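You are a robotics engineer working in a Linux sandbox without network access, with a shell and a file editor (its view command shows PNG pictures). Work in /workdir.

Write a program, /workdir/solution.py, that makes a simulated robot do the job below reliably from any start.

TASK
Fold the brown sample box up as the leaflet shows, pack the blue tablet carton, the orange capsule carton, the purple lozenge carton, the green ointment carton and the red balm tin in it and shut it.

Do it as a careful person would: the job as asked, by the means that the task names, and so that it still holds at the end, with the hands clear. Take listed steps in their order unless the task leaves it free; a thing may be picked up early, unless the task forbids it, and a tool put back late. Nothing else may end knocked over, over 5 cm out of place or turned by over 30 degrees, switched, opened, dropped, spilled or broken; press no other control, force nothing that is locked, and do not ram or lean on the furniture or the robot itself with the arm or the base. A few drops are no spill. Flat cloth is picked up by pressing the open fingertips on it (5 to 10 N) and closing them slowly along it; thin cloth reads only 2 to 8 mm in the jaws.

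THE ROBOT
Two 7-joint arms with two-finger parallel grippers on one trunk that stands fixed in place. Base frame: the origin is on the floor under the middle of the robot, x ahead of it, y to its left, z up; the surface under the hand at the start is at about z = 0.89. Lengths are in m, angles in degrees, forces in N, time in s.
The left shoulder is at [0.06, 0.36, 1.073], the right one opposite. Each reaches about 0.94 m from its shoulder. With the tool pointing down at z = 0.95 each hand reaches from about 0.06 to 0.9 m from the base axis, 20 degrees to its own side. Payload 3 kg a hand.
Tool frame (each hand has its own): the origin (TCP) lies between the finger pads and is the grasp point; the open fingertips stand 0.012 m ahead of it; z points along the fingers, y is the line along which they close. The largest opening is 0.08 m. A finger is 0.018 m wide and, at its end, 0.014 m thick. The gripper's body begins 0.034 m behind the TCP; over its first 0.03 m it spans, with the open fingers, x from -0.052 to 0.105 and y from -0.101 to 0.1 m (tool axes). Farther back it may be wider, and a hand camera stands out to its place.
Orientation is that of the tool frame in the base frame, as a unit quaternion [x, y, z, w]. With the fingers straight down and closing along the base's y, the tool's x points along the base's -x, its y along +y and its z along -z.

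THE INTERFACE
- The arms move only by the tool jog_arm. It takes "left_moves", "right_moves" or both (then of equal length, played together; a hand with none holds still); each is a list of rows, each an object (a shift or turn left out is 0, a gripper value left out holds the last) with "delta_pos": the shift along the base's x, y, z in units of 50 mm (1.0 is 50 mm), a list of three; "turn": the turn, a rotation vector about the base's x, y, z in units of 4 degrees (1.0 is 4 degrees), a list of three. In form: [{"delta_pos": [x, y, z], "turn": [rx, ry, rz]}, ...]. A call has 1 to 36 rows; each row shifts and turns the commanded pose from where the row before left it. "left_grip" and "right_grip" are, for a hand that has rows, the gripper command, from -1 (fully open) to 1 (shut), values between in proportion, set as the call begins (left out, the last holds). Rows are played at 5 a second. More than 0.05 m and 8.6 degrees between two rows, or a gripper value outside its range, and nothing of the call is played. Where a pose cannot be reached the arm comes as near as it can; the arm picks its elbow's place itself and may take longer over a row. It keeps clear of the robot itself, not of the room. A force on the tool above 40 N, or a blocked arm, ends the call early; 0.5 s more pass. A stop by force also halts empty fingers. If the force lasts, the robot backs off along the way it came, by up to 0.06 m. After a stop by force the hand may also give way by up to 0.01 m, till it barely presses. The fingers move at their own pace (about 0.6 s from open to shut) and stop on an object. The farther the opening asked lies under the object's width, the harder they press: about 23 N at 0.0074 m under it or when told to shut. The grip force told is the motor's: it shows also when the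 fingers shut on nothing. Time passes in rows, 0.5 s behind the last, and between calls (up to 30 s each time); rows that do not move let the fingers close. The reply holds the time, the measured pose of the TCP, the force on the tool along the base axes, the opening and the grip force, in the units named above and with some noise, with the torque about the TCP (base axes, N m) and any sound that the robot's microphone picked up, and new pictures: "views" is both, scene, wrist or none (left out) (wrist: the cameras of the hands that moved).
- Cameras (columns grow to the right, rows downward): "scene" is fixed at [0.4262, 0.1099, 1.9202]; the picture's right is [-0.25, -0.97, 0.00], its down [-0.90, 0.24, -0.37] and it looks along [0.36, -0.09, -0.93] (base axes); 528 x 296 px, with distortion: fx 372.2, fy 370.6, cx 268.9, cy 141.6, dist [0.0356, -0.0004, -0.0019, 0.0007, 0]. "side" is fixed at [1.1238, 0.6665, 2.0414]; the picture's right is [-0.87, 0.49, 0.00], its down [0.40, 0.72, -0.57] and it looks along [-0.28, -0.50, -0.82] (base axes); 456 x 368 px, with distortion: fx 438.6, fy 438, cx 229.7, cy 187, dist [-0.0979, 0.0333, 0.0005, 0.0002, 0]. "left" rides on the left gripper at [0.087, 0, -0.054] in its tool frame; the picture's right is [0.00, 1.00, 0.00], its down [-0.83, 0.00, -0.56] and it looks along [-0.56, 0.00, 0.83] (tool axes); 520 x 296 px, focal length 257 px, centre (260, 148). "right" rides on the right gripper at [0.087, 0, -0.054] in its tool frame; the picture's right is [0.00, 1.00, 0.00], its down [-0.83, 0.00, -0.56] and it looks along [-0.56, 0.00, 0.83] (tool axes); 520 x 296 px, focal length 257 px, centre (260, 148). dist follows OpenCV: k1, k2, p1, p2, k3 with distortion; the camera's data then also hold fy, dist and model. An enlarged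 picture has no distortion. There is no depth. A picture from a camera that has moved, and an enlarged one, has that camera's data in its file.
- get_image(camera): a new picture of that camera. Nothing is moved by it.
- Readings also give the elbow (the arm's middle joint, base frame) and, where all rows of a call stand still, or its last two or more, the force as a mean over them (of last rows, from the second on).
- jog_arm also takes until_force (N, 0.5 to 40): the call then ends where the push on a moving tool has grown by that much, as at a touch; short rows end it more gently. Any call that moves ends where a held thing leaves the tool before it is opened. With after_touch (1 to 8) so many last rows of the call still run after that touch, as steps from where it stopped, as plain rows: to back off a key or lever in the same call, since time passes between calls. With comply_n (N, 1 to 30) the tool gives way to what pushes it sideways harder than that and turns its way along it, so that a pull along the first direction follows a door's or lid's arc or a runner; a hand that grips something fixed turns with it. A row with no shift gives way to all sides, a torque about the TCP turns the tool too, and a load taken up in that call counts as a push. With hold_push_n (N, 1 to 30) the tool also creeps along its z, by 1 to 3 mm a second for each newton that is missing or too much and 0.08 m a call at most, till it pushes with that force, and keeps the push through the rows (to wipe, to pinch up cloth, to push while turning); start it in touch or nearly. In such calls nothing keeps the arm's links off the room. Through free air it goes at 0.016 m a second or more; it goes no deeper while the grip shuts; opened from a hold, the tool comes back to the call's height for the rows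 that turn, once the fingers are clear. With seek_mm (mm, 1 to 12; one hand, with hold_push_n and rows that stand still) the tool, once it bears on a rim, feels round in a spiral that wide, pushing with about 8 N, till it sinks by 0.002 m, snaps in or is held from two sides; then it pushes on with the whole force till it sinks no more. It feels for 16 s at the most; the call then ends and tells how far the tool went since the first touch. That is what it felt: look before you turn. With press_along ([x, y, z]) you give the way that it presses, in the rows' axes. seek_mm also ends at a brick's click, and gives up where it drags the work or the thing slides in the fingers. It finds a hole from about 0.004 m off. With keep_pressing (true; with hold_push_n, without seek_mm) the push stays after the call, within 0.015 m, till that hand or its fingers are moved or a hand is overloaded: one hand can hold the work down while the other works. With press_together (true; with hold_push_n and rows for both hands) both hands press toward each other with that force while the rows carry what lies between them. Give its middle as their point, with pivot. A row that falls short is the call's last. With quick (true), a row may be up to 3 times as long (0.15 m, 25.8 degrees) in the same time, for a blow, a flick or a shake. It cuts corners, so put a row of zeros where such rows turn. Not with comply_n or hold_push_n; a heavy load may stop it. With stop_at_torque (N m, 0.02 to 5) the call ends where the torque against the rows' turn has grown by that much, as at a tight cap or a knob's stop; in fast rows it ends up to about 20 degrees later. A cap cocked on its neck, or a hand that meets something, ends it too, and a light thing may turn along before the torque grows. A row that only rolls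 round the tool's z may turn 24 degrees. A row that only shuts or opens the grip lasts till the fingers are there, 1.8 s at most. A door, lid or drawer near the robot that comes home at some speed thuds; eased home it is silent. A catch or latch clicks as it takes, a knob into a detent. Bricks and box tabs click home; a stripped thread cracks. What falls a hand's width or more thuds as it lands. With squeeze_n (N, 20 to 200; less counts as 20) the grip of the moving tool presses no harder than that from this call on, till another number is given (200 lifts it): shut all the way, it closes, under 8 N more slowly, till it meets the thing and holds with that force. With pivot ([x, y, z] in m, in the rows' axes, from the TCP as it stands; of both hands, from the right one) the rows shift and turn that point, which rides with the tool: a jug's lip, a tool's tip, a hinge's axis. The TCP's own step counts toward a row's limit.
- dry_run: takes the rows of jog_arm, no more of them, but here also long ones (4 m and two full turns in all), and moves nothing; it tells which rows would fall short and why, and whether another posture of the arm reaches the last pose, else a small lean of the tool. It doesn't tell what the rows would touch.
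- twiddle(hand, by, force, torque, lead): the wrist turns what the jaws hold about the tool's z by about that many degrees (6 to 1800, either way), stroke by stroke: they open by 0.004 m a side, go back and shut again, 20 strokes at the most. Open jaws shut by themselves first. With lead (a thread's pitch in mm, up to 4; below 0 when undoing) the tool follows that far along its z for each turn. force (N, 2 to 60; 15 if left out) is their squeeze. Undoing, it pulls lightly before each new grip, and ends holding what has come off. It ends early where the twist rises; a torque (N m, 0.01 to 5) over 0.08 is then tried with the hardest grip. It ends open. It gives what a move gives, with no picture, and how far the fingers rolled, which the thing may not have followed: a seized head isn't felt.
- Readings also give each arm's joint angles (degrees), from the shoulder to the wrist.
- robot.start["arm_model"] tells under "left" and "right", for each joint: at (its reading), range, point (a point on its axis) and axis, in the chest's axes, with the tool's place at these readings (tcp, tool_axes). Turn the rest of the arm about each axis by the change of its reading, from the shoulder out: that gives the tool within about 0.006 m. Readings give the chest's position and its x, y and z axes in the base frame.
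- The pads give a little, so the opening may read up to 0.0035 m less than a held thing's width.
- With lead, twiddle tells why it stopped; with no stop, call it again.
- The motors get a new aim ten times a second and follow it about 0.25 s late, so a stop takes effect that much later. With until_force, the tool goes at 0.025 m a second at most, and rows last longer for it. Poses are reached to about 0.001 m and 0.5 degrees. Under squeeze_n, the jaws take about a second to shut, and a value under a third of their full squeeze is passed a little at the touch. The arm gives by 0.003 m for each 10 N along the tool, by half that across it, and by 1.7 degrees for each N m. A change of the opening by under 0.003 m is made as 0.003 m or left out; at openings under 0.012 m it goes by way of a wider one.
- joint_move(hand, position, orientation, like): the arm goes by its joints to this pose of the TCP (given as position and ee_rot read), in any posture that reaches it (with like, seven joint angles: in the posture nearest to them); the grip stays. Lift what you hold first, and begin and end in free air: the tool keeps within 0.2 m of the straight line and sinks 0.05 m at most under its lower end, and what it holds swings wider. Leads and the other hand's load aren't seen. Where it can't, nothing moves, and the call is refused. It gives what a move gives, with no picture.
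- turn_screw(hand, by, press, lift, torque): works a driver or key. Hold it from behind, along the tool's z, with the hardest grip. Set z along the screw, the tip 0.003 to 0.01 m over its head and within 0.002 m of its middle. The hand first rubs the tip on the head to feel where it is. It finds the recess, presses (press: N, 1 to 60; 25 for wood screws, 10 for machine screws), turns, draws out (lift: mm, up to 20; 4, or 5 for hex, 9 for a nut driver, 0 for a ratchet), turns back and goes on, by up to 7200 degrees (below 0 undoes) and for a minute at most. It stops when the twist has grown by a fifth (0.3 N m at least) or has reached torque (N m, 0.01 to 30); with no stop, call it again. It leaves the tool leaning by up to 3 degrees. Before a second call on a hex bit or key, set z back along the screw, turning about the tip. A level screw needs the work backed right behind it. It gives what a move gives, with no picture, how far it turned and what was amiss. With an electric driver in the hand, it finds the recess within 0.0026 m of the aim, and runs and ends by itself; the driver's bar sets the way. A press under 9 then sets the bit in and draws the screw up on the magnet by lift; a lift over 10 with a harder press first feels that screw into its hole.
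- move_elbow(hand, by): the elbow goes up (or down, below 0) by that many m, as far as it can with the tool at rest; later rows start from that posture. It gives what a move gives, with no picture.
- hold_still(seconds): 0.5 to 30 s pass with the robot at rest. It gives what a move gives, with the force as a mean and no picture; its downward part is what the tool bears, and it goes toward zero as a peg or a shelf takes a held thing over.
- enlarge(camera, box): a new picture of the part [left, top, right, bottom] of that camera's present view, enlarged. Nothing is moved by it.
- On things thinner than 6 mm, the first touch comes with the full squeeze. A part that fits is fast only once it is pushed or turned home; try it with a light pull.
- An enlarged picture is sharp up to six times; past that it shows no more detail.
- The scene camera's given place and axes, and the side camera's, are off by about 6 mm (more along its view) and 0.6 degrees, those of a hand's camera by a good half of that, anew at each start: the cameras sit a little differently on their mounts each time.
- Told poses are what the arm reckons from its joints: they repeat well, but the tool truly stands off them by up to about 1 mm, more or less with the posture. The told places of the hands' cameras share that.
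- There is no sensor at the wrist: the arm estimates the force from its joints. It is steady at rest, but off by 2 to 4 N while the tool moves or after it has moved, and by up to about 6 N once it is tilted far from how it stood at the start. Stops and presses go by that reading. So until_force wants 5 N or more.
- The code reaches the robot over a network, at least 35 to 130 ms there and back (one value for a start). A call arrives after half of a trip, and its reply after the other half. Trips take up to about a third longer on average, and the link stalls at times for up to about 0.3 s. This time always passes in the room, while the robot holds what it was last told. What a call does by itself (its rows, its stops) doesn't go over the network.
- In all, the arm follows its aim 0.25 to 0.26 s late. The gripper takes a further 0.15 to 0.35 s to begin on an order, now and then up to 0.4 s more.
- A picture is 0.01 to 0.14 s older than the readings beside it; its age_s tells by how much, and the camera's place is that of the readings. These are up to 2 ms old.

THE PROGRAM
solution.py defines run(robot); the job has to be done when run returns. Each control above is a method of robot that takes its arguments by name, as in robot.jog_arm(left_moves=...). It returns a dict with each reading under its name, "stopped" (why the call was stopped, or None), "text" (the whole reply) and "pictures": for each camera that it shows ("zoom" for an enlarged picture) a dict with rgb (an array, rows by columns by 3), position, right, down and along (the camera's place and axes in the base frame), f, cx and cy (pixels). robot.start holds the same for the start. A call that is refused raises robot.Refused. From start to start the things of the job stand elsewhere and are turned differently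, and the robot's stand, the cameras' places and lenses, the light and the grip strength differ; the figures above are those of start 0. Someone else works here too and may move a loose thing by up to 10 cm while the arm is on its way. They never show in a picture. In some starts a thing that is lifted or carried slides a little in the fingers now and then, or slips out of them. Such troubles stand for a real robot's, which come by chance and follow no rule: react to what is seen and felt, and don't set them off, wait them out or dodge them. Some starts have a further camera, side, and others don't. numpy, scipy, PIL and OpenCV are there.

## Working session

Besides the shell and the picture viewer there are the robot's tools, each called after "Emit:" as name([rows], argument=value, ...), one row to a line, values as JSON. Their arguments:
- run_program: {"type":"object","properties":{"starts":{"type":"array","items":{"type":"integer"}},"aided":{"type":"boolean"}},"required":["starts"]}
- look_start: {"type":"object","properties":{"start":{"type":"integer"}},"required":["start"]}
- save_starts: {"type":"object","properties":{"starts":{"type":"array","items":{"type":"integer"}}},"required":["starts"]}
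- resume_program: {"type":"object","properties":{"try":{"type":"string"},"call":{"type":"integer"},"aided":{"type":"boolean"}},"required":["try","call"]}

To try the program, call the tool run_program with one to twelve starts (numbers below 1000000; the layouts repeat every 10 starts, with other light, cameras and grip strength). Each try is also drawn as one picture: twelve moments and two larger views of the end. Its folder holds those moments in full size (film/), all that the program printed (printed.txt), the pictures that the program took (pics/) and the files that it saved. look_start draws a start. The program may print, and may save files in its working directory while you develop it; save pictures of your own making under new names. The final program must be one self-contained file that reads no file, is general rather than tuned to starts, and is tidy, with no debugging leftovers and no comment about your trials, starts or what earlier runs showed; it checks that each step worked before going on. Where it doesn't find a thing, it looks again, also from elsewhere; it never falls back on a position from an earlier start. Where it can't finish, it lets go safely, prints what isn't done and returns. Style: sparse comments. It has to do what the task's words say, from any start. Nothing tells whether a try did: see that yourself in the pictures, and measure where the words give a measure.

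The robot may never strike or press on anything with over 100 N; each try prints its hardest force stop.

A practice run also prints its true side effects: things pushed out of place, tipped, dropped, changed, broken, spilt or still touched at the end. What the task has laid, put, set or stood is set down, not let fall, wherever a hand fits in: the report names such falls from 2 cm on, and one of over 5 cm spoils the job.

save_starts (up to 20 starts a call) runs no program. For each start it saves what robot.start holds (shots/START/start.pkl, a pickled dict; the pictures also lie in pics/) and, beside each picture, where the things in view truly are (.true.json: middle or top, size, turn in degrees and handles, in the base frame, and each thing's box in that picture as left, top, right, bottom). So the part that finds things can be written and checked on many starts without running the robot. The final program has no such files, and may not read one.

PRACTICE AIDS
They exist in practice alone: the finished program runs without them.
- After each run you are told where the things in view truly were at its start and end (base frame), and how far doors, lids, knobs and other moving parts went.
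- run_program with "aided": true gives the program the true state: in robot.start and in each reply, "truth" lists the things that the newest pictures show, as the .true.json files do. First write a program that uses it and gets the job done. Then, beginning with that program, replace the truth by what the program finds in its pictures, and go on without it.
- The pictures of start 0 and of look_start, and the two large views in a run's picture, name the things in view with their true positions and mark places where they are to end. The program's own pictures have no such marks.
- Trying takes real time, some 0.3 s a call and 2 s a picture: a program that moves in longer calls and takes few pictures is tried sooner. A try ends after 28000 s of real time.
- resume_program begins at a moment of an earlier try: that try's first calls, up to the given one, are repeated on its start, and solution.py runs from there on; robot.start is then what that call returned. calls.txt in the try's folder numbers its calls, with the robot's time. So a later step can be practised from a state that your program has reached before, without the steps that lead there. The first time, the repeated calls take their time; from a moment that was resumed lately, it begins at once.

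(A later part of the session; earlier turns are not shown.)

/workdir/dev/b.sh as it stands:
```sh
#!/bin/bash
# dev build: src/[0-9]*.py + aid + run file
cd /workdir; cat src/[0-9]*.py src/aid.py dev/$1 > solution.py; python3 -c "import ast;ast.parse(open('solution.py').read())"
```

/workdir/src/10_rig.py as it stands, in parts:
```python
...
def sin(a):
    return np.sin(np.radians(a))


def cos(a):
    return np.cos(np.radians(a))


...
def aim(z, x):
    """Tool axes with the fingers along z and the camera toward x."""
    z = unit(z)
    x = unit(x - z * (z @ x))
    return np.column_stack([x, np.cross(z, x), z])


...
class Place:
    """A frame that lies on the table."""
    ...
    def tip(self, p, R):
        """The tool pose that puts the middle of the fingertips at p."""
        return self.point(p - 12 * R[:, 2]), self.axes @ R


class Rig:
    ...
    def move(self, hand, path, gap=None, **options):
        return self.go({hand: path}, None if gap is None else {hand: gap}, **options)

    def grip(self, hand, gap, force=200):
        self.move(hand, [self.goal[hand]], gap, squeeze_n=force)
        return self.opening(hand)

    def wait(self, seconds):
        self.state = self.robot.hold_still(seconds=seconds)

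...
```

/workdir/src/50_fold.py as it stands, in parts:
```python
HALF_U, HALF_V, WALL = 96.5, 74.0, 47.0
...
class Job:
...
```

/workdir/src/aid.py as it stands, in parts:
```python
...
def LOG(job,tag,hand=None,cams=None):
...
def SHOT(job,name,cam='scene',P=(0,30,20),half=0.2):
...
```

Emit:
run_program(starts=[33,36,31,37,38], aided=true)

```text
start 33: the program ran to its end; ended at 371 s after 187 calls; force stops 0; side effects: none; picture: runs/041_start33/film.png
truly, at the start (base frame, m): brown sample box middle [0.645, -0.008, 0.891], turned -19.0 degrees; blue tablet carton middle [0.614, -0.298, 0.903], turned -106.0 degrees; brown sample box inside top [0.646, -0.006, 0.893], turned -19.0 degrees; orange capsule carton middle [0.686, -0.318, 0.903], turned -106.0 degrees; purple lozenge carton middle [0.925, 0.254, 0.903], turned -158.0 degrees; green ointment carton middle [0.957, 0.175, 0.904], turned -158.0 degrees; red balm tin middle [0.758, -0.338, 0.903], turned -106.0 degrees; brown sample box left back ear middle [0.563, 0.123, 0.891], turned to 0.0 degrees (shut 90.0, open 0.0); brown sample box left side middle [0.531, 0.031, 0.891], turned to 0.0 degrees (shut 90.0, open 0.0); brown sample box left lid wing middle [0.603, 0.211, 0.891], turned to 0.0 degrees (shut 90.0, open 0.0); brown sample box back wall middle [0.677, 0.085, 0.891], turned to -0.0 degrees (shut 90.0, open 0.0); steel sample tray middle [0.686, -0.318, 0.896], turned -106.0 degrees; brown sample box left front ear middle [0.499, -0.064, 0.891], turned to -0.0 degrees (shut 90.0, open 0.0); brown sample box lid middle [0.706, 0.172, 0.891], turned to -0.0 degrees (shut 90.0, open 0.0); brown sample box inner wall middle [0.597, -0.151, 0.891], turned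 to -0.0 degrees (shut 90.0, open 0.0); brown sample box wall top middle [0.605, -0.126, 0.891], turned to -0.0 degrees (shut 90.0, open 0.0)
truly, at the end (base frame, m): brown sample box middle [0.619, 0.022, 0.892], turned 0.0 degrees; blue tablet carton middle [0.614, -0.298, 0.903], turned -106.0 degrees; brown sample box inside top [0.619, 0.024, 0.893], turned 0.0 degrees; orange capsule carton middle [0.686, -0.318, 0.903], turned -106.0 degrees; purple lozenge carton middle [0.741, 0.519, 0.899], turned -180.0 degrees; green ointment carton middle [0.74, 0.43, 0.9], turned -179.0 degrees; red balm tin middle [0.758, -0.338, 0.903], turned -106.0 degrees; brown sample box inner wall middle [0.618, -0.06, 0.946], turned to 41.9 degrees (shut 90.0, open 0.0); brown sample box wall top middle [0.618, -0.081, 0.931], turned to 57.0 degrees (shut 90.0, open 0.0); brown sample box front wall middle [0.618, -0.067, 0.91], turned to 50.5 degrees (shut 90.0, open 0.0); brown sample box lid flap middle [0.622, 0.3, 0.892], turned to 0.3 degrees (shut 90.0, open 0.0); brown sample box right front ear middle [0.689, -0.052, 0.918], turned to 85.2 degrees (shut 90.0, open 0.0); brown sample box left front ear middle [0.548, -0.05, 0.918], turned to 85.5 degrees (shut 90.0, open 0.0); brown sample box lid middle [0.621, 0.212, 0.891], turned to 0.1 degrees (shut 90.0, open 0.0); steel sample tray middle [0.686, -0.318, 0.896], turned -106.0 degrees; brown sample box right side middle [0.719, 0.021, 0.915], turned to 82.9 degrees (shut 90.0, open 0.0)
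truly, parts that move: brown sample box left back ear turns from 90 (shut) to 0 (open) degrees: 0 at the start, -7.5 to 143.5 on the way, 84.7 at the end; brown sample box left side turns from 90 (shut) to 0 (open) degrees: 0 at the start, 0 to 139.6 on the way, 88.6 at the end; brown sample box left lid wing turns from 90 (shut) to 0 (open) degrees: 0 at the start, 0 to 0.2 on the way, 0.2 at the end; brown sample box back wall turns from 90 (shut) to 0 (open) degrees: -0 at the start, -0.7 to 6.5 on the way, 1.7 at the end; brown sample box left front ear turns from 90 (shut) to 0 (open) degrees: -0 at the start, -7.2 to 143.7 on the way, 85.5 at the end; brown sample box lid turns from 90 (shut) to 0 (open) degrees: -0 at the start, -0 to 0.7 on the way, 0.1 at the end; brown sample box inner wall turns from 90 (shut) to 0 (open) degrees: -0 at the start, -0 to 69.8 on the way, 41.9 at the end; brown sample box wall top turns from 90 (shut) to 0 (open) degrees: -0 at the start, -0.3 to 97.7 on the way, 57 at the end
...........................................................................
....................................................................................................
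....................................................................................................
....................................................................................................
....................................................................................................
....................................................................................................
....................................................................................................
....................................................................................................
....................................................................................................
....................................................................................................
....................................................................................................
....................................................................................................
....................................................................................................
....................................................................................................
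....................................................................................................
....................................................................................................
....................................................................................................
....................................................................................................
....................................................................................................
....................................................................................................
....................................................................................................
....................................................................................................
....................................................................................................
....................................................................................................
....................................................................................................

start 36: the program ran to its end; ended at 405 s after 197 calls; force stops 0; side effects: none; picture: runs/041_start36/film.png
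truly, at the start (base frame, m): brown sample box middle [0.678, 0.004, 0.891], turned 18.0 degrees; blue tablet carton middle [0.608, -0.305, 0.903], turned -108.0 degrees; brown sample box inside top [0.678, 0.006, 0.893], turned 18.0 degrees; orange capsule carton middle [0.679, -0.329, 0.903], turned -108.0 degrees; purple lozenge carton middle [0.937, 0.244, 0.903], turned 171.0 degrees; green ointment carton middle [0.924, 0.16, 0.904], turned 171.0 degrees; red balm tin middle [0.75, -0.353, 0.903], turned -108.0 degrees; brown sample box left lid wing middle [0.515, 0.155, 0.891], turned to 0.0 degrees (shut 90.0, open 0.0); brown sample box left back ear middle [0.535, 0.061, 0.891], turned to 0.0 degrees (shut 90.0, open 0.0); brown sample box left front ear middle [0.594, -0.127, 0.891], turned to -0.0 degrees (shut 90.0, open 0.0); brown sample box lid middle [0.621, 0.186, 0.891], turned to -0.0 degrees (shut 90.0, open 0.0); steel sample tray middle [0.679, -0.329, 0.896], turned -108.0 degrees; brown sample box back wall middle [0.649, 0.098, 0.891], turned to -0.0 degrees (shut 90.0, open 0.0); brown sample box lid flap middle [0.595, 0.27, 0.891], turned to 0.0 degrees (shut 90.0, open 0.0); brown sample box left side middle [0.564, -0.032, 0.891], turned to 0.0 degrees (shut 90.0, open 0.0); brown sample box right lid wing middle [0.725, 0.222, 0.891], turned to 0.0 degrees (shut 90.0, open 0.0)
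truly, at the end (base frame, m): brown sample box middle [0.62, 0.039, 0.892], turned 0.0 degrees; blue tablet carton middle [0.608, -0.305, 0.903], turned -108.0 degrees; brown sample box inside top [0.62, 0.04, 0.893], turned 0.0 degrees; orange capsule carton middle [0.679, -0.329, 0.903], turned -108.0 degrees; purple lozenge carton middle [0.74, 0.522, 0.899], turned 179.0 degrees; green ointment carton middle [0.739, 0.432, 0.9], turned 179.0 degrees; red balm tin middle [0.75, -0.353, 0.903], turned -108.0 degrees; brown sample box wall top middle [0.621, -0.032, 0.94], turned to 70.4 degrees (shut 90.0, open 0.0); brown sample box lid flap middle [0.619, 0.317, 0.892], turned to 0.1 degrees (shut 90.0, open 0.0); brown sample box front wall middle [0.621, -0.036, 0.915], turned to 89.6 degrees (shut 90.0, open 0.0); brown sample box inner wall middle [0.621, -0.028, 0.918], turned to 106.7 degrees (shut 90.0, open 0.0); brown sample box right front ear middle [0.689, -0.032, 0.916], turned to 89.7 degrees (shut 90.0, open 0.0); brown sample box lid middle [0.619, 0.229, 0.891], turned to 0.0 degrees (shut 90.0, open 0.0); brown sample box right lid wing middle [0.729, 0.233, 0.892], turned to 0.2 degrees (shut 90.0, open 0.0); brown sample box left lid wing middle [0.509, 0.231, 0.892], turned to 0.2 degrees (shut 90.0, open 0.0); steel sample tray middle [0.679, -0.329, 0.896], turned -108.0 degrees
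truly, parts that move: brown sample box left lid wing turns from 90 (shut) to 0 (open) degrees: 0 at the start, 0 to 0.2 on the way, 0.2 at the end; brown sample box left back ear turns from 90 (shut) to 0 (open) degrees: 0 at the start, -7.8 to 144.4 on the way, 85 at the end; brown sample box left front ear turns from 90 (shut) to 0 (open) degrees: -0 at the start, -7.5 to 143.1 on the way, 89.6 at the end; brown sample box lid turns from 90 (shut) to 0 (open) degrees: -0 at the start, -0 to 0.7 on the way, 0 at the end; brown sample box back wall turns from 90 (shut) to 0 (open) degrees: -0 at the start, -0.3 to 7.1 on the way, -0 at the end; brown sample box lid flap turns from 90 (shut) to 0 (open) degrees: 0 at the start, 0 to 0.1 on the way, 0.1 at the end; brown sample box left side turns from 90 (shut) to 0 (open) degrees: 0 at the start, 0 to 139.7 on the way, 89.4 at the end; brown sample box right lid wing turns from 90 (shut) to 0 (open) degrees: 0 at the start, 0 to 0.2 on the way, 0.2 at the end
...........................................................................
....................................................................................................
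....................................................................................................
....................................................................................................
....................................................................................................
....................................................................................................
....................................................................................................
....................................................................................................
....................................................................................................
....................................................................................................
....................................................................................................
....................................................................................................
....................................................................................................
....................................................................................................
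....................................................................................................
....................................................................................................
....................................................................................................
....................................................................................................
....................................................................................................
....................................................................................................
....................................................................................................
....................................................................................................
....................................................................................................
....................................................................................................
....................................................................................................

start 31: the program ran to its end; ended at 378 s after 187 calls; force stops 0; side effects: none; picture: runs/041_start31/film.png
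truly, at the start (base frame, m): brown sample box middle [0.668, 0.011, 0.891], turned 13.0 degrees; blue tablet carton middle [0.707, -0.325, 0.903], turned -88.0 degrees; brown sample box inside top [0.668, 0.013, 0.893], turned 13.0 degrees; orange capsule carton middle [0.782, -0.322, 0.903], turned -88.0 degrees; purple lozenge carton middle [0.915, 0.278, 0.903], turned -165.0 degrees; green ointment carton middle [0.937, 0.196, 0.904], turned -165.0 degrees; red balm tin middle [0.857, -0.319, 0.903], turned -88.0 degrees; brown sample box back wall middle [0.646, 0.107, 0.891], turned to -0.0 degrees (shut 90.0, open 0.0); brown sample box left back ear middle [0.53, 0.079, 0.891], turned to 0.0 degrees (shut 90.0, open 0.0); brown sample box lid middle [0.626, 0.197, 0.891], turned to -0.0 degrees (shut 90.0, open 0.0); brown sample box left lid wing middle [0.518, 0.175, 0.891], turned to 0.0 degrees (shut 90.0, open 0.0); brown sample box left side middle [0.551, -0.016, 0.891], turned to 0.0 degrees (shut 90.0, open 0.0); brown sample box lid flap middle [0.606, 0.283, 0.891], turned to 0.0 degrees (shut 90.0, open 0.0); brown sample box right lid wing middle [0.732, 0.224, 0.891], turned to 0.0 degrees (shut 90.0, open 0.0); brown sample box right back ear middle [0.763, 0.133, 0.891], turned to 0.0 degrees (shut 90.0, open 0.0); steel sample tray middle [0.782, -0.322, 0.896], turned -88.0 degrees
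truly, at the end (base frame, m): brown sample box middle [0.618, 0.042, 0.892], turned 0.0 degrees; blue tablet carton middle [0.707, -0.325, 0.903], turned -88.0 degrees; brown sample box inside top [0.618, 0.044, 0.893], turned 0.0 degrees; orange capsule carton middle [0.782, -0.322, 0.903], turned -88.0 degrees; purple lozenge carton middle [0.741, 0.52, 0.899], turned -180.0 degrees; green ointment carton middle [0.74, 0.43, 0.9], turned 180.0 degrees; red balm tin middle [0.857, -0.319, 0.903], turned -88.0 degrees; brown sample box wall top middle [0.617, -0.06, 0.932], turned to 54.9 degrees (shut 90.0, open 0.0); brown sample box inner wall middle [0.618, -0.036, 0.94], turned to 60.0 degrees (shut 90.0, open 0.0); brown sample box lid flap middle [0.62, 0.32, 0.892], turned to 0.2 degrees (shut 90.0, open 0.0); brown sample box front wall middle [0.618, -0.046, 0.91], turned to 52.4 degrees (shut 90.0, open 0.0); brown sample box right front ear middle [0.687, -0.032, 0.917], turned to 85.0 degrees (shut 90.0, open 0.0); brown sample box left front ear middle [0.548, -0.031, 0.917], turned to 84.9 degrees (shut 90.0, open 0.0); brown sample box lid middle [0.619, 0.232, 0.892], turned to -0.0 degrees (shut 90.0, open 0.0); brown sample box left lid wing middle [0.509, 0.236, 0.892], turned to 0.2 degrees (shut 90.0, open 0.0); brown sample box right lid wing middle [0.729, 0.235, 0.892], turned to 0.2 degrees (shut 90.0, open 0.0)
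truly, parts that move: brown sample box back wall turns from 90 (shut) to 0 (open) degrees: -0 at the start, -0.9 to 7.5 on the way, -0 at the end; brown sample box left back ear turns from 90 (shut) to 0 (open) degrees: 0 at the start, -7.1 to 143.6 on the way, 84.5 at the end; brown sample box lid turns from 90 (shut) to 0 (open) degrees: -0 at the start, -0 to 0.9 on the way, -0 at the end; brown sample box left lid wing turns from 90 (shut) to 0 (open) degrees: 0 at the start, 0 to 0.2 on the way, 0.2 at the end; brown sample box left side turns from 90 (shut) to 0 (open) degrees: 0 at the start, 0 to 139.4 on the way, 87.9 at the end; brown sample box lid flap turns from 90 (shut) to 0 (open) degrees: 0 at the start, 0 to 0.2 on the way, 0.2 at the end; brown sample box right lid wing turns from 90 (shut) to 0 (open) degrees: 0 at the start, 0 to 0.2 on the way, 0.2 at the end; brown sample box right back ear turns from 90 (shut) to 0 (open) degrees: 0 at the start, -7 to 143.2 on the way, 84.4 at the end
...........................................................................
....................................................................................................
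....................................................................................................
....................................................................................................
....................................................................................................
....................................................................................................
....................................................................................................
....................................................................................................
....................................................................................................
....................................................................................................
....................................................................................................
....................................................................................................
....................................................................................................
....................................................................................................
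....................................................................................................
....................................................................................................
....................................................................................................
....................................................................................................
....................................................................................................
....................................................................................................
....................................................................................................
....................................................................................................
....................................................................................................
....................................................................................................
....................................................................................................

start 37: the program ran to its end; ended at 381 s after 187 calls; force stops 0; side effects: none; picture: runs/041_start37/film.png
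truly, at the start (base frame, m): brown sample box middle [0.67, -0.039, 0.891], turned -13.0 degrees; blue tablet carton middle [0.643, -0.346, 0.903], turned -79.0 degrees; brown sample box inside top [0.671, -0.038, 0.893], turned -13.0 degrees; orange capsule carton middle [0.716, -0.332, 0.903], turned -79.0 degrees; purple lozenge carton middle [0.979, 0.236, 0.903], turned 159.0 degrees; green ointment carton middle [0.948, 0.157, 0.904], turned 159.0 degrees; red balm tin middle [0.79, -0.318, 0.903], turned -79.0 degrees; brown sample box inner wall middle [0.636, -0.186, 0.891], turned to -0.0 degrees (shut 90.0, open 0.0); brown sample box left front ear middle [0.531, -0.109, 0.891], turned to -0.0 degrees (shut 90.0, open 0.0); brown sample box wall top middle [0.642, -0.161, 0.891], turned to -0.0 degrees (shut 90.0, open 0.0); brown sample box left lid wing middle [0.608, 0.174, 0.891], turned to 0.0 degrees (shut 90.0, open 0.0); brown sample box front wall middle [0.648, -0.135, 0.891], turned to -0.0 degrees (shut 90.0, open 0.0); steel sample tray middle [0.716, -0.332, 0.896], turned -79.0 degrees; brown sample box left back ear middle [0.576, 0.083, 0.891], turned to 0.0 degrees (shut 90.0, open 0.0); brown sample box lid middle [0.714, 0.146, 0.891], turned to -0.0 degrees (shut 90.0, open 0.0); brown sample box lid flap middle [0.735, 0.231, 0.891], turned to 0.0 degrees (shut 90.0, open 0.0)
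truly, at the end (base frame, m): brown sample box middle [0.618, 0.044, 0.892], turned 0.0 degrees; blue tablet carton middle [0.643, -0.346, 0.903], turned -79.0 degrees; brown sample box inside top [0.618, 0.046, 0.893], turned 0.0 degrees; orange capsule carton middle [0.716, -0.332, 0.903], turned -79.0 degrees; purple lozenge carton middle [0.741, 0.519, 0.899], turned -180.0 degrees; green ointment carton middle [0.739, 0.429, 0.9], turned 180.0 degrees; red balm tin middle [0.79, -0.318, 0.903], turned -79.0 degrees; brown sample box wall top middle [0.618, -0.058, 0.932], turned to 55.1 degrees (shut 90.0, open 0.0); brown sample box inner wall middle [0.618, -0.035, 0.94], turned to 59.6 degrees (shut 90.0, open 0.0); brown sample box lid flap middle [0.616, 0.322, 0.892], turned to 0.2 degrees (shut 90.0, open 0.0); brown sample box front wall middle [0.618, -0.045, 0.91], turned to 51.8 degrees (shut 90.0, open 0.0); brown sample box right front ear middle [0.688, -0.029, 0.917], turned to 85.0 degrees (shut 90.0, open 0.0); brown sample box left front ear middle [0.549, -0.03, 0.917], turned to 84.9 degrees (shut 90.0, open 0.0); brown sample box lid middle [0.617, 0.234, 0.892], turned to -0.1 degrees (shut 90.0, open 0.0); brown sample box left lid wing middle [0.507, 0.237, 0.892], turned to 0.3 degrees (shut 90.0, open 0.0); brown sample box right lid wing middle [0.727, 0.238, 0.892], turned to 0.3 degrees (shut 90.0, open 0.0)
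truly, parts that move: brown sample box inner wall turns from 90 (shut) to 0 (open) degrees: -0 at the start, -0 to 108.4 on the way, 59.6 at the end; brown sample box left front ear turns from 90 (shut) to 0 (open) degrees: -0 at the start, -8.5 to 143.6 on the way, 84.9 at the end; brown sample box wall top turns from 90 (shut) to 0 (open) degrees: -0 at the start, -0.3 to 97.6 on the way, 55.1 at the end; brown sample box left lid wing turns from 90 (shut) to 0 (open) degrees: 0 at the start, 0 to 0.3 on the way, 0.3 at the end; brown sample box front wall turns from 90 (shut) to 0 (open) degrees: -0 at the start, -0.2 to 90.2 on the way, 51.8 at the end; brown sample box left back ear turns from 90 (shut) to 0 (open) degrees: 0 at the start, -8.8 to 143.3 on the way, 84.7 at the end; brown sample box lid turns from 90 (shut) to 0 (open) degrees: -0 at the start, -0.1 to 0.9 on the way, -0.1 at the end; brown sample box lid flap turns from 90 (shut) to 0 (open) degrees: 0 at the start, 0 to 0.2 on the way, 0.2 at the end
...........................................................................
....................................................................................................
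....................................................................................................
....................................................................................................
....................................................................................................
....................................................................................................
....................................................................................................
....................................................................................................
....................................................................................................
....................................................................................................
....................................................................................................
....................................................................................................
....................................................................................................
....................................................................................................
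....................................................................................................
....................................................................................................
....................................................................................................
....................................................................................................
....................................................................................................
....................................................................................................
....................................................................................................
....................................................................................................
....................................................................................................
....................................................................................................
....................................................................................................

start 38: the program ran to its end; ended at 378 s after 187 calls; force stops 0; side effects: none; picture: runs/041_start38/film.png
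truly, at the start (base frame, m): brown sample box middle [0.654, -0.016, 0.891], turned 1.0 degrees; blue tablet carton middle [0.626, -0.308, 0.903], turned -94.0 degrees; brown sample box inside top [0.654, -0.014, 0.893], turned 1.0 degrees; orange capsule carton middle [0.701, -0.312, 0.903], turned -94.0 degrees; purple lozenge carton middle [0.971, 0.203, 0.903], turned 171.0 degrees; green ointment carton middle [0.957, 0.119, 0.904], turned 171.0 degrees; red balm tin middle [0.776, -0.317, 0.903], turned -94.0 degrees; brown sample box left lid wing middle [0.539, 0.175, 0.891], turned to 0.0 degrees (shut 90.0, open 0.0); brown sample box left back ear middle [0.531, 0.078, 0.891], turned to 0.0 degrees (shut 90.0, open 0.0); brown sample box lid middle [0.649, 0.174, 0.891], turned to -0.0 degrees (shut 90.0, open 0.0); brown sample box back wall middle [0.651, 0.082, 0.891], turned to -0.0 degrees (shut 90.0, open 0.0); brown sample box lid flap middle [0.647, 0.262, 0.891], turned to 0.0 degrees (shut 90.0, open 0.0); brown sample box left side middle [0.534, -0.019, 0.891], turned to 0.0 degrees (shut 90.0, open 0.0); brown sample box right lid wing middle [0.759, 0.18, 0.891], turned to 0.0 degrees (shut 90.0, open 0.0); steel sample tray middle [0.701, -0.312, 0.896], turned -94.0 degrees; brown sample box inner wall middle [0.657, -0.167, 0.891], turned to -0.0 degrees (shut 90.0, open 0.0)
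truly, at the end (base frame, m): brown sample box middle [0.622, 0.026, 0.892], turned 1.0 degrees; blue tablet carton middle [0.626, -0.308, 0.903], turned -94.0 degrees; brown sample box inside top [0.622, 0.028, 0.893], turned 1.0 degrees; orange capsule carton middle [0.701, -0.312, 0.903], turned -94.0 degrees; purple lozenge carton middle [0.743, 0.519, 0.899], turned 180.0 degrees; green ointment carton middle [0.743, 0.43, 0.9], turned -180.0 degrees; red balm tin middle [0.776, -0.317, 0.903], turned -94.0 degrees; brown sample box inner wall middle [0.623, -0.054, 0.945], turned to 44.4 degrees (shut 90.0, open 0.0); brown sample box wall top middle [0.623, -0.076, 0.932], turned to 56.7 degrees (shut 90.0, open 0.0); brown sample box front wall middle [0.623, -0.062, 0.91], turned to 51.7 degrees (shut 90.0, open 0.0); brown sample box lid flap middle [0.619, 0.305, 0.892], turned to 0.2 degrees (shut 90.0, open 0.0); brown sample box left front ear middle [0.553, -0.047, 0.918], turned to 85.6 degrees (shut 90.0, open 0.0); brown sample box right front ear middle [0.693, -0.046, 0.918], turned to 85.7 degrees (shut 90.0, open 0.0); brown sample box lid middle [0.62, 0.217, 0.892], turned to -0.1 degrees (shut 90.0, open 0.0); steel sample tray middle [0.701, -0.312, 0.896], turned -94.0 degrees; brown sample box left lid wing middle [0.51, 0.218, 0.892], turned to 0.2 degrees (shut 90.0, open 0.0)
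truly, parts that move: brown sample box left lid wing turns from 90 (shut) to 0 (open) degrees: 0 at the start, 0 to 0.2 on the way, 0.2 at the end; brown sample box left back ear turns from 90 (shut) to 0 (open) degrees: 0 at the start, -9.6 to 143.6 on the way, 84.8 at the end; brown sample box lid turns from 90 (shut) to 0 (open) degrees: -0 at the start, -0.1 to 0.7 on the way, -0.1 at the end; brown sample box back wall turns from 90 (shut) to 0 (open) degrees: -0 at the start, -0.5 to 6.8 on the way, 1.5 at the end; brown sample box lid flap turns from 90 (shut) to 0 (open) degrees: 0 at the start, 0 to 0.2 on the way, 0.2 at the end; brown sample box left side turns from 90 (shut) to 0 (open) degrees: 0 at the start, 0 to 140.6 on the way, 88.4 at the end; brown sample box right lid wing turns from 90 (shut) to 0 (open) degrees: 0 at the start, 0 to 0.2 on the way, 0.2 at the end; brown sample box inner wall turns from 90 (shut) to 0 (open) degrees: -0 at the start, -0 to 77.3 on the way, 44.4 at the end
...........................................................................
....................................................................................................
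....................................................................................................
....................................................................................................
....................................................................................................
....................................................................................................
....................................................................................................
....................................................................................................
....................................................................................................
....................................................................................................
....................................................................................................
....................................................................................................
....................................................................................................
....................................................................................................
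....................................................................................................
....................................................................................................
....................................................................................................
....................................................................................................
....................................................................................................
....................................................................................................
....................................................................................................
....................................................................................................
....................................................................................................
....................................................................................................
....................................................................................................
```

```bash
cd /workdir; for s in 33 36 31; do echo == $s; grep -v '^\.\.\.' runs/041_start$s/printed.txt | sed -n '/pitched/,$p' | cut -c1-200 | grep -v "^left\|^right\|^clock\|^chest"; done; echo; sed -n '/pitched/,$p' runs/027_start4/printed.txt | cut -c1-200 | head -16
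```

```text
== 33
  pitched t=316 | R [ -77 -199   10] e[0 0 0] F[-3  1  3] o0.0 g25 | L [-97  25  36] e[0 0 1] F[ 0 -2  1] o2.7 g33 |  
  down t=319 | R [ -76 -158   24] e[ 1  0 -1] F[-3  0  1] o0.0 g25 | L [-97  20  25] e[ 1 -1  6] F[-2 -2 13] o2.7 g32 |  
  over t=327 | R [-76 -32  49] e[1 1 1] F[-3  3  8] o0.0 g25 | L [-96  20  25] e[ 1 -1  6] F[-1 -1 12] o2.7 g32 | Ns=89.7 NFe=89.6 FFe=92.9 NBe=84.8 front=89.5 top=94.0 inner=11.5 
  off t=336 | R [ -77 -132   80] e[0 0 0] F[-3  3  3] o0.0 g25 | L [-96  20  25] e[ 1 -1  6] F[-1  1 12] o2.7 g32 | Ns=89.5 NFe=86.8 FFe=85.2 NBe=84.8 front=50.1 top=54.9 inner=1.5 
  near t=341 | R [  48 -153   81] e[0 0 0] F[-2 -1  1] o46.4 g0 | L [-96  20  25] e[ 1 -1  6] F[-2 -1 14] o2.7 g32 | Ns=89.5 NFe=86.8 FFe=85.2 NBe=84.8 front=50.0 top=54.9 inner=1.5 
  up t=346 | R [ 48 -75  75] e[0 0 0] F[-1 -2  1] o46.1 g0 | L [-96  20  25] e[ 1 -1  6] F[-1  0 13] o2.7 g33 | Ns=89.5 Fs=82.4 NFe=89.0 FFe=89.1 NBe=84.8 front=81.1 top=66.9 inner=2.9 
  in t=349 | R [ 49 -61  36] e[1 0 4] F[-2 -2  8] o46.1 g0 | L [-96  20  25] e[ 1 -1  6] F[ 0  0 14] o2.7 g32 | Ns=90.2 Fs=91.7 NFe=91.6 FFe=93.9 NBe=84.8 front=88.9 top=97.4 inner=18.9 
  a40 t=350 | R [ 48 -57  28] e[0 1 2] F[0 0 5] o38.5 g1 | L [-96  20  25] e[ 1 -1  6] F[ 0  0 12] o2.7 g32 | Ns=90.1 Fs=91.6 NFe=90.6 FFe=91.9 NBe=84.8 front=88.9 top=97.6 inner=29.4 
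  a52 t=352 | R [ 49 -60  23] e[1 1 2] F[0 0 6] o32.9 g1 | L [-96  20  25] e[ 1 -1  6] F[ 0 -1 12] o2.7 g33 | Ns=90.0 Fs=91.5 NFe=89.6 FFe=91.1 NBe=84.8 front=89.0 top=97.7 inner=40.4 
  a64 t=353 | R [ 48 -63  18] e[0 1 1] F[0 1 5] o26.3 g2 | L [-96  20  25] e[ 1 -1  6] F[ 0  0 13] o2.7 g32 | Ns=89.9 Fs=91.4 NFe=89.6 FFe=90.1 NBe=84.8 front=89.5 top=97.6 inner=53.8 
  a76 t=354 | R [ 48 -65  18] e[0 3 3] F[2 4 8] o21.7 g9 | L [-96  20  25] e[ 1 -1  6] F[ 0 -1 12] o2.7 g32 | Ns=90.0 Fs=91.3 NFe=89.6 FFe=89.6 NBe=84.8 front=89.1 top=97.0 inner=60.9 
  click t=358 | R [ 48 -66  18] e[0 4 4] F[-3  5  8] o19.8 g26 | L [-97  20  25] e[ 1 -1  6] F[ 0 -2 12] o2.6 g32 | Ns=89.7 Fs=89.7 NFe=89.5 FFe=89.5 NBe=84.8 front=88.7 top=91.9 inner=68.9 
BOX [0.6194 0.0219] -0.4 tilt 0 Fs=82.9 NFe=85.5 FFe=85.2 front=50.5 top=57.0 inner=41.9
TROUBLE front 50
== 36
  pitched t=325 | R [ -78 -200    8] e[0 0 0] F[ 0  0 -1] o0.0 g31 | L [-95  25  35] e[1 0 0] F[2 0 1] o2.5 g41 |  
  down t=329 | R [ -77 -158   24] e[0 0 0] F[-1  1 -6] o0.0 g31 | L [-95  20  26] e[2 0 7] F[ 1  1 19] o2.5 g42 |  
  over t=337 | R [-77 -31  49] e[0 1 1] F[0 2 4] o0.0 g31 | L [-95  21  26] e[2 0 7] F[ 2  1 18] o2.5 g41 | Ns=89.6 NFe=89.6 FFe=93.8 NBe=85.0 front=90.0 top=85.5 inner=20.3 
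  off t=346 | R [ -77 -132   79] e[ 0 -1 -1] F[0 1 0] o0.0 g31 | L [-95  21  26] e[2 0 7] F[ 1  2 19] o2.5 g41 | Ns=89.6 NFe=86.8 FFe=85.0 NBe=85.0 front=49.5 top=51.3 inner=8.1 
  near t=351 | R [  48 -152   81] e[0 0 0] F[1 2 0] o46.0 g0 | L [-95  21  26] e[2 0 7] F[ 1  1 18] o2.5 g41 | Ns=89.6 NFe=86.9 FFe=85.0 NBe=85.0 front=49.4 top=51.3 inner=8.1 
  up t=356 | R [ 48 -74  74] e[ 0  0 -1] F[-1 -2  2] o46.0 g0 | L [-95  21  26] e[2 0 7] F[ 2  1 18] o2.5 g41 | Ns=89.6 Fs=82.5 NFe=89.0 FFe=87.9 NBe=85.0 front=80.6 top=63.5 inner=9.3 
  in t=359 | R [ 48 -60  34] e[0 1 2] F[1 0 6] o46.0 g0 | L [-95  21  26] e[2 0 7] F[ 2  1 18] o2.5 g41 | Ns=90.0 Fs=90.4 NFe=90.7 FFe=93.3 NBe=85.0 front=90.6 top=96.8 inner=20.4 
  a40 t=361 | R [ 48 -57  28] e[0 1 2] F[-1  2  8] o38.2 g0 | L [-95  20  26] e[2 0 7] F[ 4  0 16] o2.5 g41 | Ns=90.0 Fs=90.5 NFe=90.2 FFe=92.0 NBe=85.0 front=90.6 top=98.2 inner=26.8 
  a52 t=362 | R [ 48 -60  24] e[0 1 3] F[3 0 8] o33.0 g4 | L [-95  20  26] e[2 0 7] F[ 2  0 18] o2.5 g41 | Ns=90.0 Fs=90.5 NFe=90.0 FFe=90.8 NBe=85.0 front=90.5 top=98.0 inner=37.9 
   ! jog_arm stopped in row 1 (right hand): the held thing left the tool; the commanded pose is now the measured one
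  a64 t=364 | R [ 48 -63  20] e[0 1 3] F[-1  2  8] o25.7 g3 | L [-95  21  26] e[0 0 0] F[2 1 2] o2.5 g41 | Ns=90.0 Fs=90.5 NFe=90.0 FFe=90.0 NBe=85.0 front=90.5 top=98.0 inner=52.0 
  a76 t=366 | R [ 49 -67  17] e[1 1 2] F[-1  3  5] o22.2 g12 | L [-95  20  26] e[ 0 -1  0] F[ 3 -1  1] o2.5 g41 | Ns=90.0 Fs=90.4 NFe=89.6 FFe=89.6 NBe=85.0 front=89.8 top=96.7 inner=60.5 
  click t=370 | R [ 48 -69  18] e[0 2 4] F[-2  5  9] o17.3 g34 | L [-95  20  26] e[ 0 -1  0] F[ 2 -2  1] o2.5 g41 | Ns=89.8 Fs=88.8 NFe=89.6 FFe=89.8 NBe=85.0 front=89.7 top=81.0 inner=83.8 
BOX [0.6205 0.039 ] 0.0 tilt 0 NFe=89.6 FFe=89.8 front=89.7 top=70.1 inner=107.4
  seat t=395 | R [  0 -64  52] e[ 2  1 18] F[-3 -1 32] o69.5 g0 | L [ -3 311 224] e[-1  0  0] F[3 2 2] o80.0 g0 |  
BOX [0.6205 0.039 ] 0.0 tilt 0 FFe=89.7 front=89.6 top=70.4 inner=106.7
TROUBLE top 70
== 31
  pitched t=322 | R [ -78 -200    9] e[0 0 0] F[-1  1  0] o0.0 g28 | L [-96  25  35] e[0 0 0] F[0 0 2] o2.7 g43 |  
  down t=326 | R [ -77 -158   25] e[0 0 0] F[-1  1 -3] o0.0 g28 | L [-96  20  26] e[1 0 7] F[-2  1 21] o2.7 g43 |  
  over t=334 | R [-77 -31  49] e[0 2 2] F[-1  3  4] o0.0 g29 | L [-96  21  26] e[2 0 7] F[-1  1 20] o2.7 g43 | Ns=89.7 NFe=89.7 FFe=93.8 NBe=84.6 front=90.2 top=91.3 inner=12.3 
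  off t=343 | R [ -77 -132   80] e[0 0 0] F[ 0  2 -1] o0.0 g28 | L [-96  20  26] e[2 0 7] F[-1  1 20] o2.7 g43 | Ns=89.6 NFe=86.9 FFe=85.7 NBe=84.6 front=49.7 top=54.5 inner=2.4 
  near t=348 | R [  48 -153   82] e[0 0 0] F[-1  0  1] o45.9 g0 | L [-96  20  26] e[2 0 7] F[ 0  0 18] o2.7 g43 | Ns=89.6 NFe=86.9 FFe=85.7 NBe=84.6 front=49.6 top=54.5 inner=2.4 
  up t=352 | R [ 49 -75  74] e[ 1 -1  0] F[ 0 -1  0] o45.9 g0 | L [-96  20  26] e[2 0 7] F[ 0  1 19] o2.7 g43 | Ns=89.6 Fs=82.7 NFe=88.9 FFe=87.6 NBe=84.6 front=79.0 top=68.6 inner=3.5 
  in t=356 | R [ 48 -60  36] e[0 1 4] F[-1  1  7] o45.9 g0 | L [-95  21  26] e[3 0 7] F[ 3  0 18] o2.7 g44 | Ns=90.9 Fs=90.2 NFe=94.5 FFe=93.6 NBe=84.6 front=90.6 top=95.3 inner=19.0 
  a40 t=357 | R [ 49 -57  29] e[1 2 3] F[0 1 5] o38.1 g0 | L [-95  20  26] e[2 0 7] F[ 1  1 18] o2.7 g43 | Ns=90.4 Fs=90.5 NFe=92.3 FFe=92.5 NBe=84.6 front=90.6 top=98.0 inner=26.7 
  a52 t=358 | R [ 49 -59  24] e[1 2 3] F[1 2 6] o32.4 g1 | L [-95  20  26] e[2 0 7] F[ 4  1 14] o2.7 g43 | Ns=90.2 Fs=90.5 NFe=91.2 FFe=91.4 NBe=84.5 front=90.6 top=98.1 inner=38.5 
  a64 t=360 | R [ 48 -62  19] e[0 2 2] F[1 5 3] o26.7 g2 | L [-96  20  26] e[ 2 -1  7] F[ 2  2 16] o2.7 g43 | Ns=90.0 Fs=90.5 NFe=89.9 FFe=90.3 NBe=84.5 front=90.5 top=97.9 inner=51.3 
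  a76 t=361 | R [ 48 -66  16] e[0 1 2] F[-3  2  4] o21.6 g20 | L [-96  20  26] e[ 2 -1  7] F[ 3  1 15] o2.4 g43 | Ns=89.9 Fs=90.0 NFe=89.6 FFe=89.6 NBe=84.5 front=88.9 top=96.2 inner=62.5 
  click t=366 | R [ 48 -71  18] e[0 0 4] F[-3 -1  8] o8.9 g43 | L [-96  20  26] e[1 0 7] F[ 3  1 15] o2.7 g43 | Ns=89.7 Fs=88.4 NFe=89.6 FFe=89.6 NBe=84.5 front=90.0 top=70.7 inner=109.5 
BOX [0.618 0.042] 0.0 tilt 0 NFe=84.9 FFe=85.0 front=52.4 top=54.9 inner=60.0
TROUBLE front 52

  pitched t=247 | R [ -77 -200    9] e[0 0 0] F[ 1 -2  2] o0.0 g35 | L [-97  25  36] e[0 0 1] F[-1 -1  1] o2.7 g45 | Ns=89.9 NFe=85.1 NBe=84.6 FBe=85.3 back=8.0 
  down t=252 | R [ -78 -159   25] e[-1  0  0] F[ 2 -2 -1] o0.0 g35 | L [-96  20  27] e[ 1 -1  8] F[-3 -1 16] o2.7 g45 | Ns=89.9 NFe=85.1 FFe=84.8 NBe=84.6 front=18.1 top=8.1 inner=6.9 
  over t=260 | R [-77 -32  49] e[0 0 2] F[ 2 -1  6] o0.0 g35 | L [-96  20  27] e[ 1 -1  8] F[-3  0 17] o2.7 g45 | Ns=89.9 NFe=89.9 FFe=94.5 NBe=84.6 front=90.4 top=83.1 inner=21.1 
  off t=269 | R [ -77 -132   80] e[0 0 0] F[ 2 -1  3] o0.0 g34 | L [-96  20  27] e[ 1 -1  8] F[-3  0 16] o2.7 g46 | Ns=89.9 NFe=87.1 FFe=85.5 NBe=84.6 front=50.1 top=50.1 inner=8.4 
  near t=275 | R [  47 -154   81] e[0 0 0] F[0 0 1] o45.6 g0 | L [-96  20  27] e[ 1 -1  8] F[-3  0 16] o2.7 g45 | Ns=89.9 NFe=87.1 FFe=85.4 NBe=84.6 front=50.1 top=50.1 inner=8.4 
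  up t=280 | R [ 48 -74  74] e[0 1 0] F[-2 -1  1] o45.5 g0 | L [-96  20  27] e[ 1 -1  8] F[-2  0 15] o2.7 g44 | Ns=89.8 Fs=81.7 NFe=89.1 FFe=89.3 NBe=84.6 front=82.1 top=60.9 inner=9.9 
  in t=283 | R [ 49 -60  34] e[1 1 2] F[-1 -1  4] o45.6 g0 | L [-96  20  27] e[ 2 -1  8] F[-1  0 14] o2.7 g45 | Ns=90.0 Fs=90.4 NFe=90.0 FFe=93.1 NBe=84.5 front=90.5 top=96.6 inner=19.3 
  a40 t=285 | R [ 48 -57  28] e[0 1 2] F[-2 -1  7] o38.8 g5 | L [-96  20  27] e[ 2 -1  8] F[-1  0 15] o2.7 g45 | Ns=90.0 Fs=90.4 NFe=90.0 FFe=91.7 NBe=84.5 front=90.5 top=98.1 inner=25.6 
  a52 t=287 | R [ 49 -60  24] e[1 1 3] F[ 0 -2  7] o31.6 g4 | L [-96  20  27] e[ 2 -1  8] F[-1  0 15] o2.7 g45 | Ns=90.0 Fs=90.4 NFe=90.0 FFe=90.5 NBe=84.5 front=90.5 top=98.2 inner=39.4 
  a64 t=289 | R [ 48 -64  17] e[0 0 0] F[0 2 4] o26.7 g1 | L [-96  20  27] e[ 1 -1  8] F[ 0 -2  2] o2.5 g45 | Ns=90.0 Fs=90.4 NFe=89.7 FFe=89.7 NBe=84.5 front=90.2 top=97.5 inner=54.3 
  a76 t=291 | R [ 49 -67  17] e[1 0 2] F[-1  3  7] o21.3 g17 | L [-96  20  27] e[ 1 -1  8] F[ 1 -2  2] o2.5 g45 | Ns=90.0 Fs=90.1 NFe=89.5 FFe=89.5 NBe=84.5 front=88.7 top=96.2 inner=62.8 
  click t=295 | R [ 49 -72  18] e[ 1 -1  4] F[-1 -1 10] o9.0 g45 | L [-96  20  27] e[ 1 -1  8] F[2 1 0] o2.5 g44 | Ns=89.7 Fs=88.4 NFe=89.6 FFe=89.6 NBe=84.5 front=90.0 top=71.2 inner=108.9 
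clock: 295.0
left_position: [0.5206, 0.0614, 0.928]
left_ee_rot: [0.693, 0.699, -0.123, 0.126]
left_contact_force: [1.9, 0.6, 0.0]
```

```bash
cd /workdir
awk '$2>334 && $2<351' runs/041_start33/calls.txt; grep "^BOX" runs/041_start33/printed.txt
```

```text
161 336.1 s jog_arm
162 336.2 s get_image
163 340.8 s jog_arm
164 340.8 s get_image
165 345.6 s jog_arm
166 345.7 s get_image
167 348.9 s jog_arm
168 348.9 s get_image
169 350.2 s jog_arm
170 350.3 s get_image
BOX [ 0.6452 -0.0078] -18.7 tilt 0 
BOX [ 0.645  -0.0078] -18.9 tilt 0 
BOX [ 0.6454 -0.0079] -18.3 tilt 0 Ns=82.8 FBe=1.3
BOX [0.6196 0.0397] -0.4 tilt 0 Ns=82.9 FBe=1.1
BOX [0.6168 0.039 ] 0.4 tilt 0 
BOX [0.617 0.039] 0.0 tilt 0 
BOX [0.6161 0.039 ] 0.5 tilt 0 NFe=85.4 FFe=85.1
BOX [0.6194 0.0219] -0.4 tilt 0 Fs=82.9 NFe=85.5 FFe=85.2 front=50.5 top=57.0 inner=41.9
```

```bash
cd /workdir; cat > dev/r2.py <<'E'
def run(robot):
    j=Job(robot); rig=j.rig; j.box=box=Place(0.6161,0.039,0.5)
    def outside(u, wall, top, inner, r):
        p, angle = np.array([u, -HALF_V, 1.5]), 0
        for bend, length in ((wall, WALL), (top, 7), (inner, r)):
            angle += bend
            p = p + length * (sin(angle) * W - cos(angle) * V)
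        return p, -sin(angle) * V - cos(angle) * W
    def astride(inner_pad, gap): return box.tip(np.asarray(inner_pad) - gap / 2 * V, aim(-W, -U))
    def nudging(wall, top, inner, off=0):
        p, back = outside(48, wall, top, inner, 38)
        return astride(p + back * (1.5 + off) - 14 * V, 46)
    rig.move('right', [nudging(90, 65, 10), astride([48, -41, 52], 46), astride([48, -36, 32], 46)], step=4)
    LOG(j,'in','right')
    for v,w in ((-37,24),(-41,16),(-44,10.5),(-47.5,7),(-52,7),(-56,7),(-60,7),(-63,7)):
        rig.move('right',[astride([48,v,w],v+77)]*2,v+77,squeeze_n=200)
        LOG(j,'v%d'%v,'right')
    rig.move('right',[astride([48,-65.5,7],10)]*2,0); LOG(j,'shut','right'); SHOT(j,'a','right')
    rig.wait(2); LOG(j,'wait','right')
    rig.grip('right',0,20); LOG(j,'light','right')
    for w in (3,-1,-5,-9):
        rig.move('right',[astride([48,-65.5,w],10)]*2,step=2); LOG(j,'w%d'%w,'right')
    rig.move('right',[astride([48,-65.5,6],10)],step=4)
    rig.grip('right',30); LOG(j,'open','right'); SHOT(j,'b','right')
E
dev/b.sh r2.py
```

```text
(no output)
```

Emit:
resume_program(try="041_start33", call=166, aided=true)

```text
start 33: the program ran to its end; ended at 375 s after 37 calls; force stops 0; side effects: sb box left side is still touched; picture: runs/042_start33/film.png
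truly, at the start (base frame, m): brown sample box middle [0.645, -0.008, 0.891], turned -19.0 degrees; blue tablet carton middle [0.614, -0.298, 0.903], turned -106.0 degrees; brown sample box inside top [0.646, -0.006, 0.893], turned -19.0 degrees; orange capsule carton middle [0.686, -0.318, 0.903], turned -106.0 degrees; purple lozenge carton middle [0.925, 0.254, 0.903], turned -158.0 degrees; green ointment carton middle [0.957, 0.175, 0.904], turned -158.0 degrees; red balm tin middle [0.758, -0.338, 0.903], turned -106.0 degrees; brown sample box left back ear middle [0.563, 0.123, 0.891], turned to 0.0 degrees (shut 90.0, open 0.0); brown sample box left side middle [0.531, 0.031, 0.891], turned to 0.0 degrees (shut 90.0, open 0.0); brown sample box left lid wing middle [0.603, 0.211, 0.891], turned to 0.0 degrees (shut 90.0, open 0.0); brown sample box back wall middle [0.677, 0.085, 0.891], turned to -0.0 degrees (shut 90.0, open 0.0); steel sample tray middle [0.686, -0.318, 0.896], turned -106.0 degrees; brown sample box left front ear middle [0.499, -0.064, 0.891], turned to -0.0 degrees (shut 90.0, open 0.0); brown sample box lid middle [0.706, 0.172, 0.891], turned to -0.0 degrees (shut 90.0, open 0.0); brown sample box inner wall middle [0.597, -0.151, 0.891], turned to -0.0 degrees (shut 90.0, open 0.0); brown sample box wall top middle [0.605, -0.126, 0.891], turned to -0.0 degrees (shut 90.0, open 0.0)
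truly, at the end (base frame, m): brown sample box middle [0.616, 0.04, 0.891], turned 0.0 degrees; blue tablet carton middle [0.614, -0.298, 0.903], turned -106.0 degrees; brown sample box inside top [0.616, 0.042, 0.893], turned 0.0 degrees; orange capsule carton middle [0.686, -0.318, 0.903], turned -106.0 degrees; purple lozenge carton middle [0.741, 0.519, 0.899], turned -180.0 degrees; green ointment carton middle [0.74, 0.43, 0.9], turned -179.0 degrees; red balm tin middle [0.758, -0.338, 0.903], turned -106.0 degrees; brown sample box right front ear middle [0.684, -0.031, 0.916], turned to 89.6 degrees (shut 90.0, open 0.0); brown sample box left side middle [0.519, 0.039, 0.915], turned to 89.6 degrees (shut 90.0, open 0.0); brown sample box front wall middle [0.616, -0.035, 0.915], turned to 89.4 degrees (shut 90.0, open 0.0); brown sample box inner wall middle [0.616, -0.027, 0.916], turned to 97.8 degrees (shut 90.0, open 0.0); brown sample box wall top middle [0.616, -0.031, 0.939], turned to 81.2 degrees (shut 90.0, open 0.0); brown sample box left back ear middle [0.545, 0.113, 0.915], turned to 84.7 degrees (shut 90.0, open 0.0); brown sample box right side middle [0.713, 0.04, 0.915], turned to 88.8 degrees (shut 90.0, open 0.0); brown sample box left front ear middle [0.549, -0.031, 0.915], turned to 89.6 degrees (shut 90.0, open 0.0); brown sample box back wall middle [0.615, 0.138, 0.891], turned to 0.1 degrees (shut 90.0, open 0.0)
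truly, parts that move: brown sample box left back ear turns from 90 (shut) to 0 (open) degrees: 0 at the start, -7.5 to 143.5 on the way, 84.7 at the end; brown sample box left side turns from 90 (shut) to 0 (open) degrees: 0 at the start, 0 to 139.6 on the way, 89.6 at the end; brown sample box left lid wing turns from 90 (shut) to 0 (open) degrees: 0 at the start, 0 to 0.2 on the way, 0.2 at the end; brown sample box back wall turns from 90 (shut) to 0 (open) degrees: -0 at the start, -0.7 to 6.5 on the way, 0.1 at the end; brown sample box left front ear turns from 90 (shut) to 0 (open) degrees: -0 at the start, -7.2 to 143.7 on the way, 89.6 at the end; brown sample box lid turns from 90 (shut) to 0 (open) degrees: -0 at the start, -0 to 0.7 on the way, 0.1 at the end; brown sample box inner wall turns from 90 (shut) to 0 (open) degrees: -0 at the start, -0 to 105.2 on the way, 97.8 at the end; brown sample box wall top turns from 90 (shut) to 0 (open) degrees: -0 at the start, -0.3 to 98.3 on the way, 81.2 at the end
 
  v-47 t=355 | R [ 47 -61   8] e[-1  1  1] F[-3 -1  6] o29.0 g2 | L [-96  20  25] e[0 0 0] F[ 0 -1 12] o2.6 g32 | Ns=90.0 Fs=91.4 NFe=90.0 FFe=90.0 NBe=84.8 front=90.5 top=98.0 inner=55.9 
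  v-52 t=356 | R [ 48 -63   8] e[0 2 1] F[-2  3  4] o26.3 g8 | L [-96  20  25] e[0 0 0] F[-1  0 12] o2.6 g32 | Ns=90.0 Fs=91.2 NFe=89.6 FFe=89.6 NBe=84.8 front=89.5 top=96.9 inner=60.7 
  v-56 t=357 | R [ 47 -64   8] e[-1  2  1] F[-2  4  4] o24.3 g16 | L [-97  20  25] e[0 0 0] F[-1 -1 12] o2.6 g32 | Ns=89.9 Fs=89.8 NFe=89.5 FFe=89.5 NBe=84.8 front=88.7 top=94.2 inner=65.6 
  v-60 t=359 | R [ 47 -66   8] e[-1  3  1] F[-4  4  5] o21.5 g19 | L [-97  20  25] e[0 0 0] F[-1 -1 12] o2.6 g32 | Ns=89.8 Fs=89.0 NFe=89.5 FFe=89.5 NBe=84.8 front=88.6 top=86.7 inner=76.8 
  v-63 t=361 | R [ 47 -68   9] e[-1  2  2] F[-2  4  5] o17.4 g15 | L [-97  20  25] e[0 0 0] F[-1 -1 12] o2.6 g32 | Ns=89.8 Fs=88.4 NFe=89.5 FFe=89.5 NBe=84.8 front=88.8 top=77.3 inner=91.3 
  shut t=362 | R [ 48 -71   9] e[0 0 2] F[-3  0  7] o9.1 g32 | L [-97  20  25] e[0 0 0] F[-1  0 12] o2.6 g32 | Ns=89.5 Fs=88.6 NFe=89.6 FFe=89.6 NBe=84.7 front=89.8 top=75.1 inner=105.2 
  wait t=365 | R [ 48 -71   9] e[0 0 2] F[-3  1  6] o9.1 g32 | L [-97  20  25] e[0 0 0] F[-1  0 12] o2.6 g32 | Ns=89.6 Fs=88.6 NFe=89.6 FFe=89.6 NBe=84.7 front=89.8 top=75.2 inner=105.1 
  light t=366 | R [ 48 -71   9] e[0 0 2] F[-3  1  7] o9.2 g20 | L [-97  20  25] e[0 0 0] F[-1  0 11] o2.6 g32 | Ns=89.6 Fs=88.6 NFe=89.6 FFe=89.6 NBe=84.7 front=89.8 top=75.3 inner=105.0 
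  w3 t=368 | R [ 48 -71   9] e[0 0 6] F[-6 -1 13] o9.2 g20 | L [-97  20  25] e[0 0 0] F[ 0  0 11] o2.6 g32 | Ns=89.6 Fs=88.6 NFe=89.6 FFe=89.6 NBe=84.7 front=89.8 top=75.5 inner=104.8 
  w-1 t=369 | R [ 48 -71   8] e[0 0 9] F[-8 -3 20] o9.2 g20 | L [-97  20  25] e[0 0 0] F[ 0  0 11] o2.6 g32 | Ns=89.6 Fs=88.6 NFe=89.6 FFe=89.6 NBe=84.7 front=89.7 top=77.5 inner=102.8 
   ! jog_arm heard: click, click
  w-5 t=371 | R [ 48 -71   8] e[ 0  0 13] F[-10  -4  25] o9.4 g20 | L [-97  20  25] e[0 0 0] F[ 1  0 10] o2.6 g32 | Ns=89.6 Fs=88.7 NFe=89.6 FFe=89.6 NBe=84.7 front=89.7 top=80.5 inner=99.9 heard: click, click
  w-9 t=372 | R [ 49 -70   5] e[ 1  0 14] F[-8 -5 27] o9.2 g20 | L [-97  20  25] e[0 0 0] F[ 1  0 10] o2.7 g32 | Ns=89.6 Fs=88.9 NFe=89.6 FFe=89.6 NBe=84.7 front=89.8 top=81.0 inner=99.4 
  open t=375 | R [ 48 -70   7] e[0 0 1] F[-1  0  2] o30.2 g0 | L [-97  20  25] e[-1  0  0] F[-1  0 11] o2.6 g32 | Ns=89.6 Fs=88.8 NFe=89.6 FFe=89.6 NBe=84.7 front=89.4 top=81.2 inner=97.8
```

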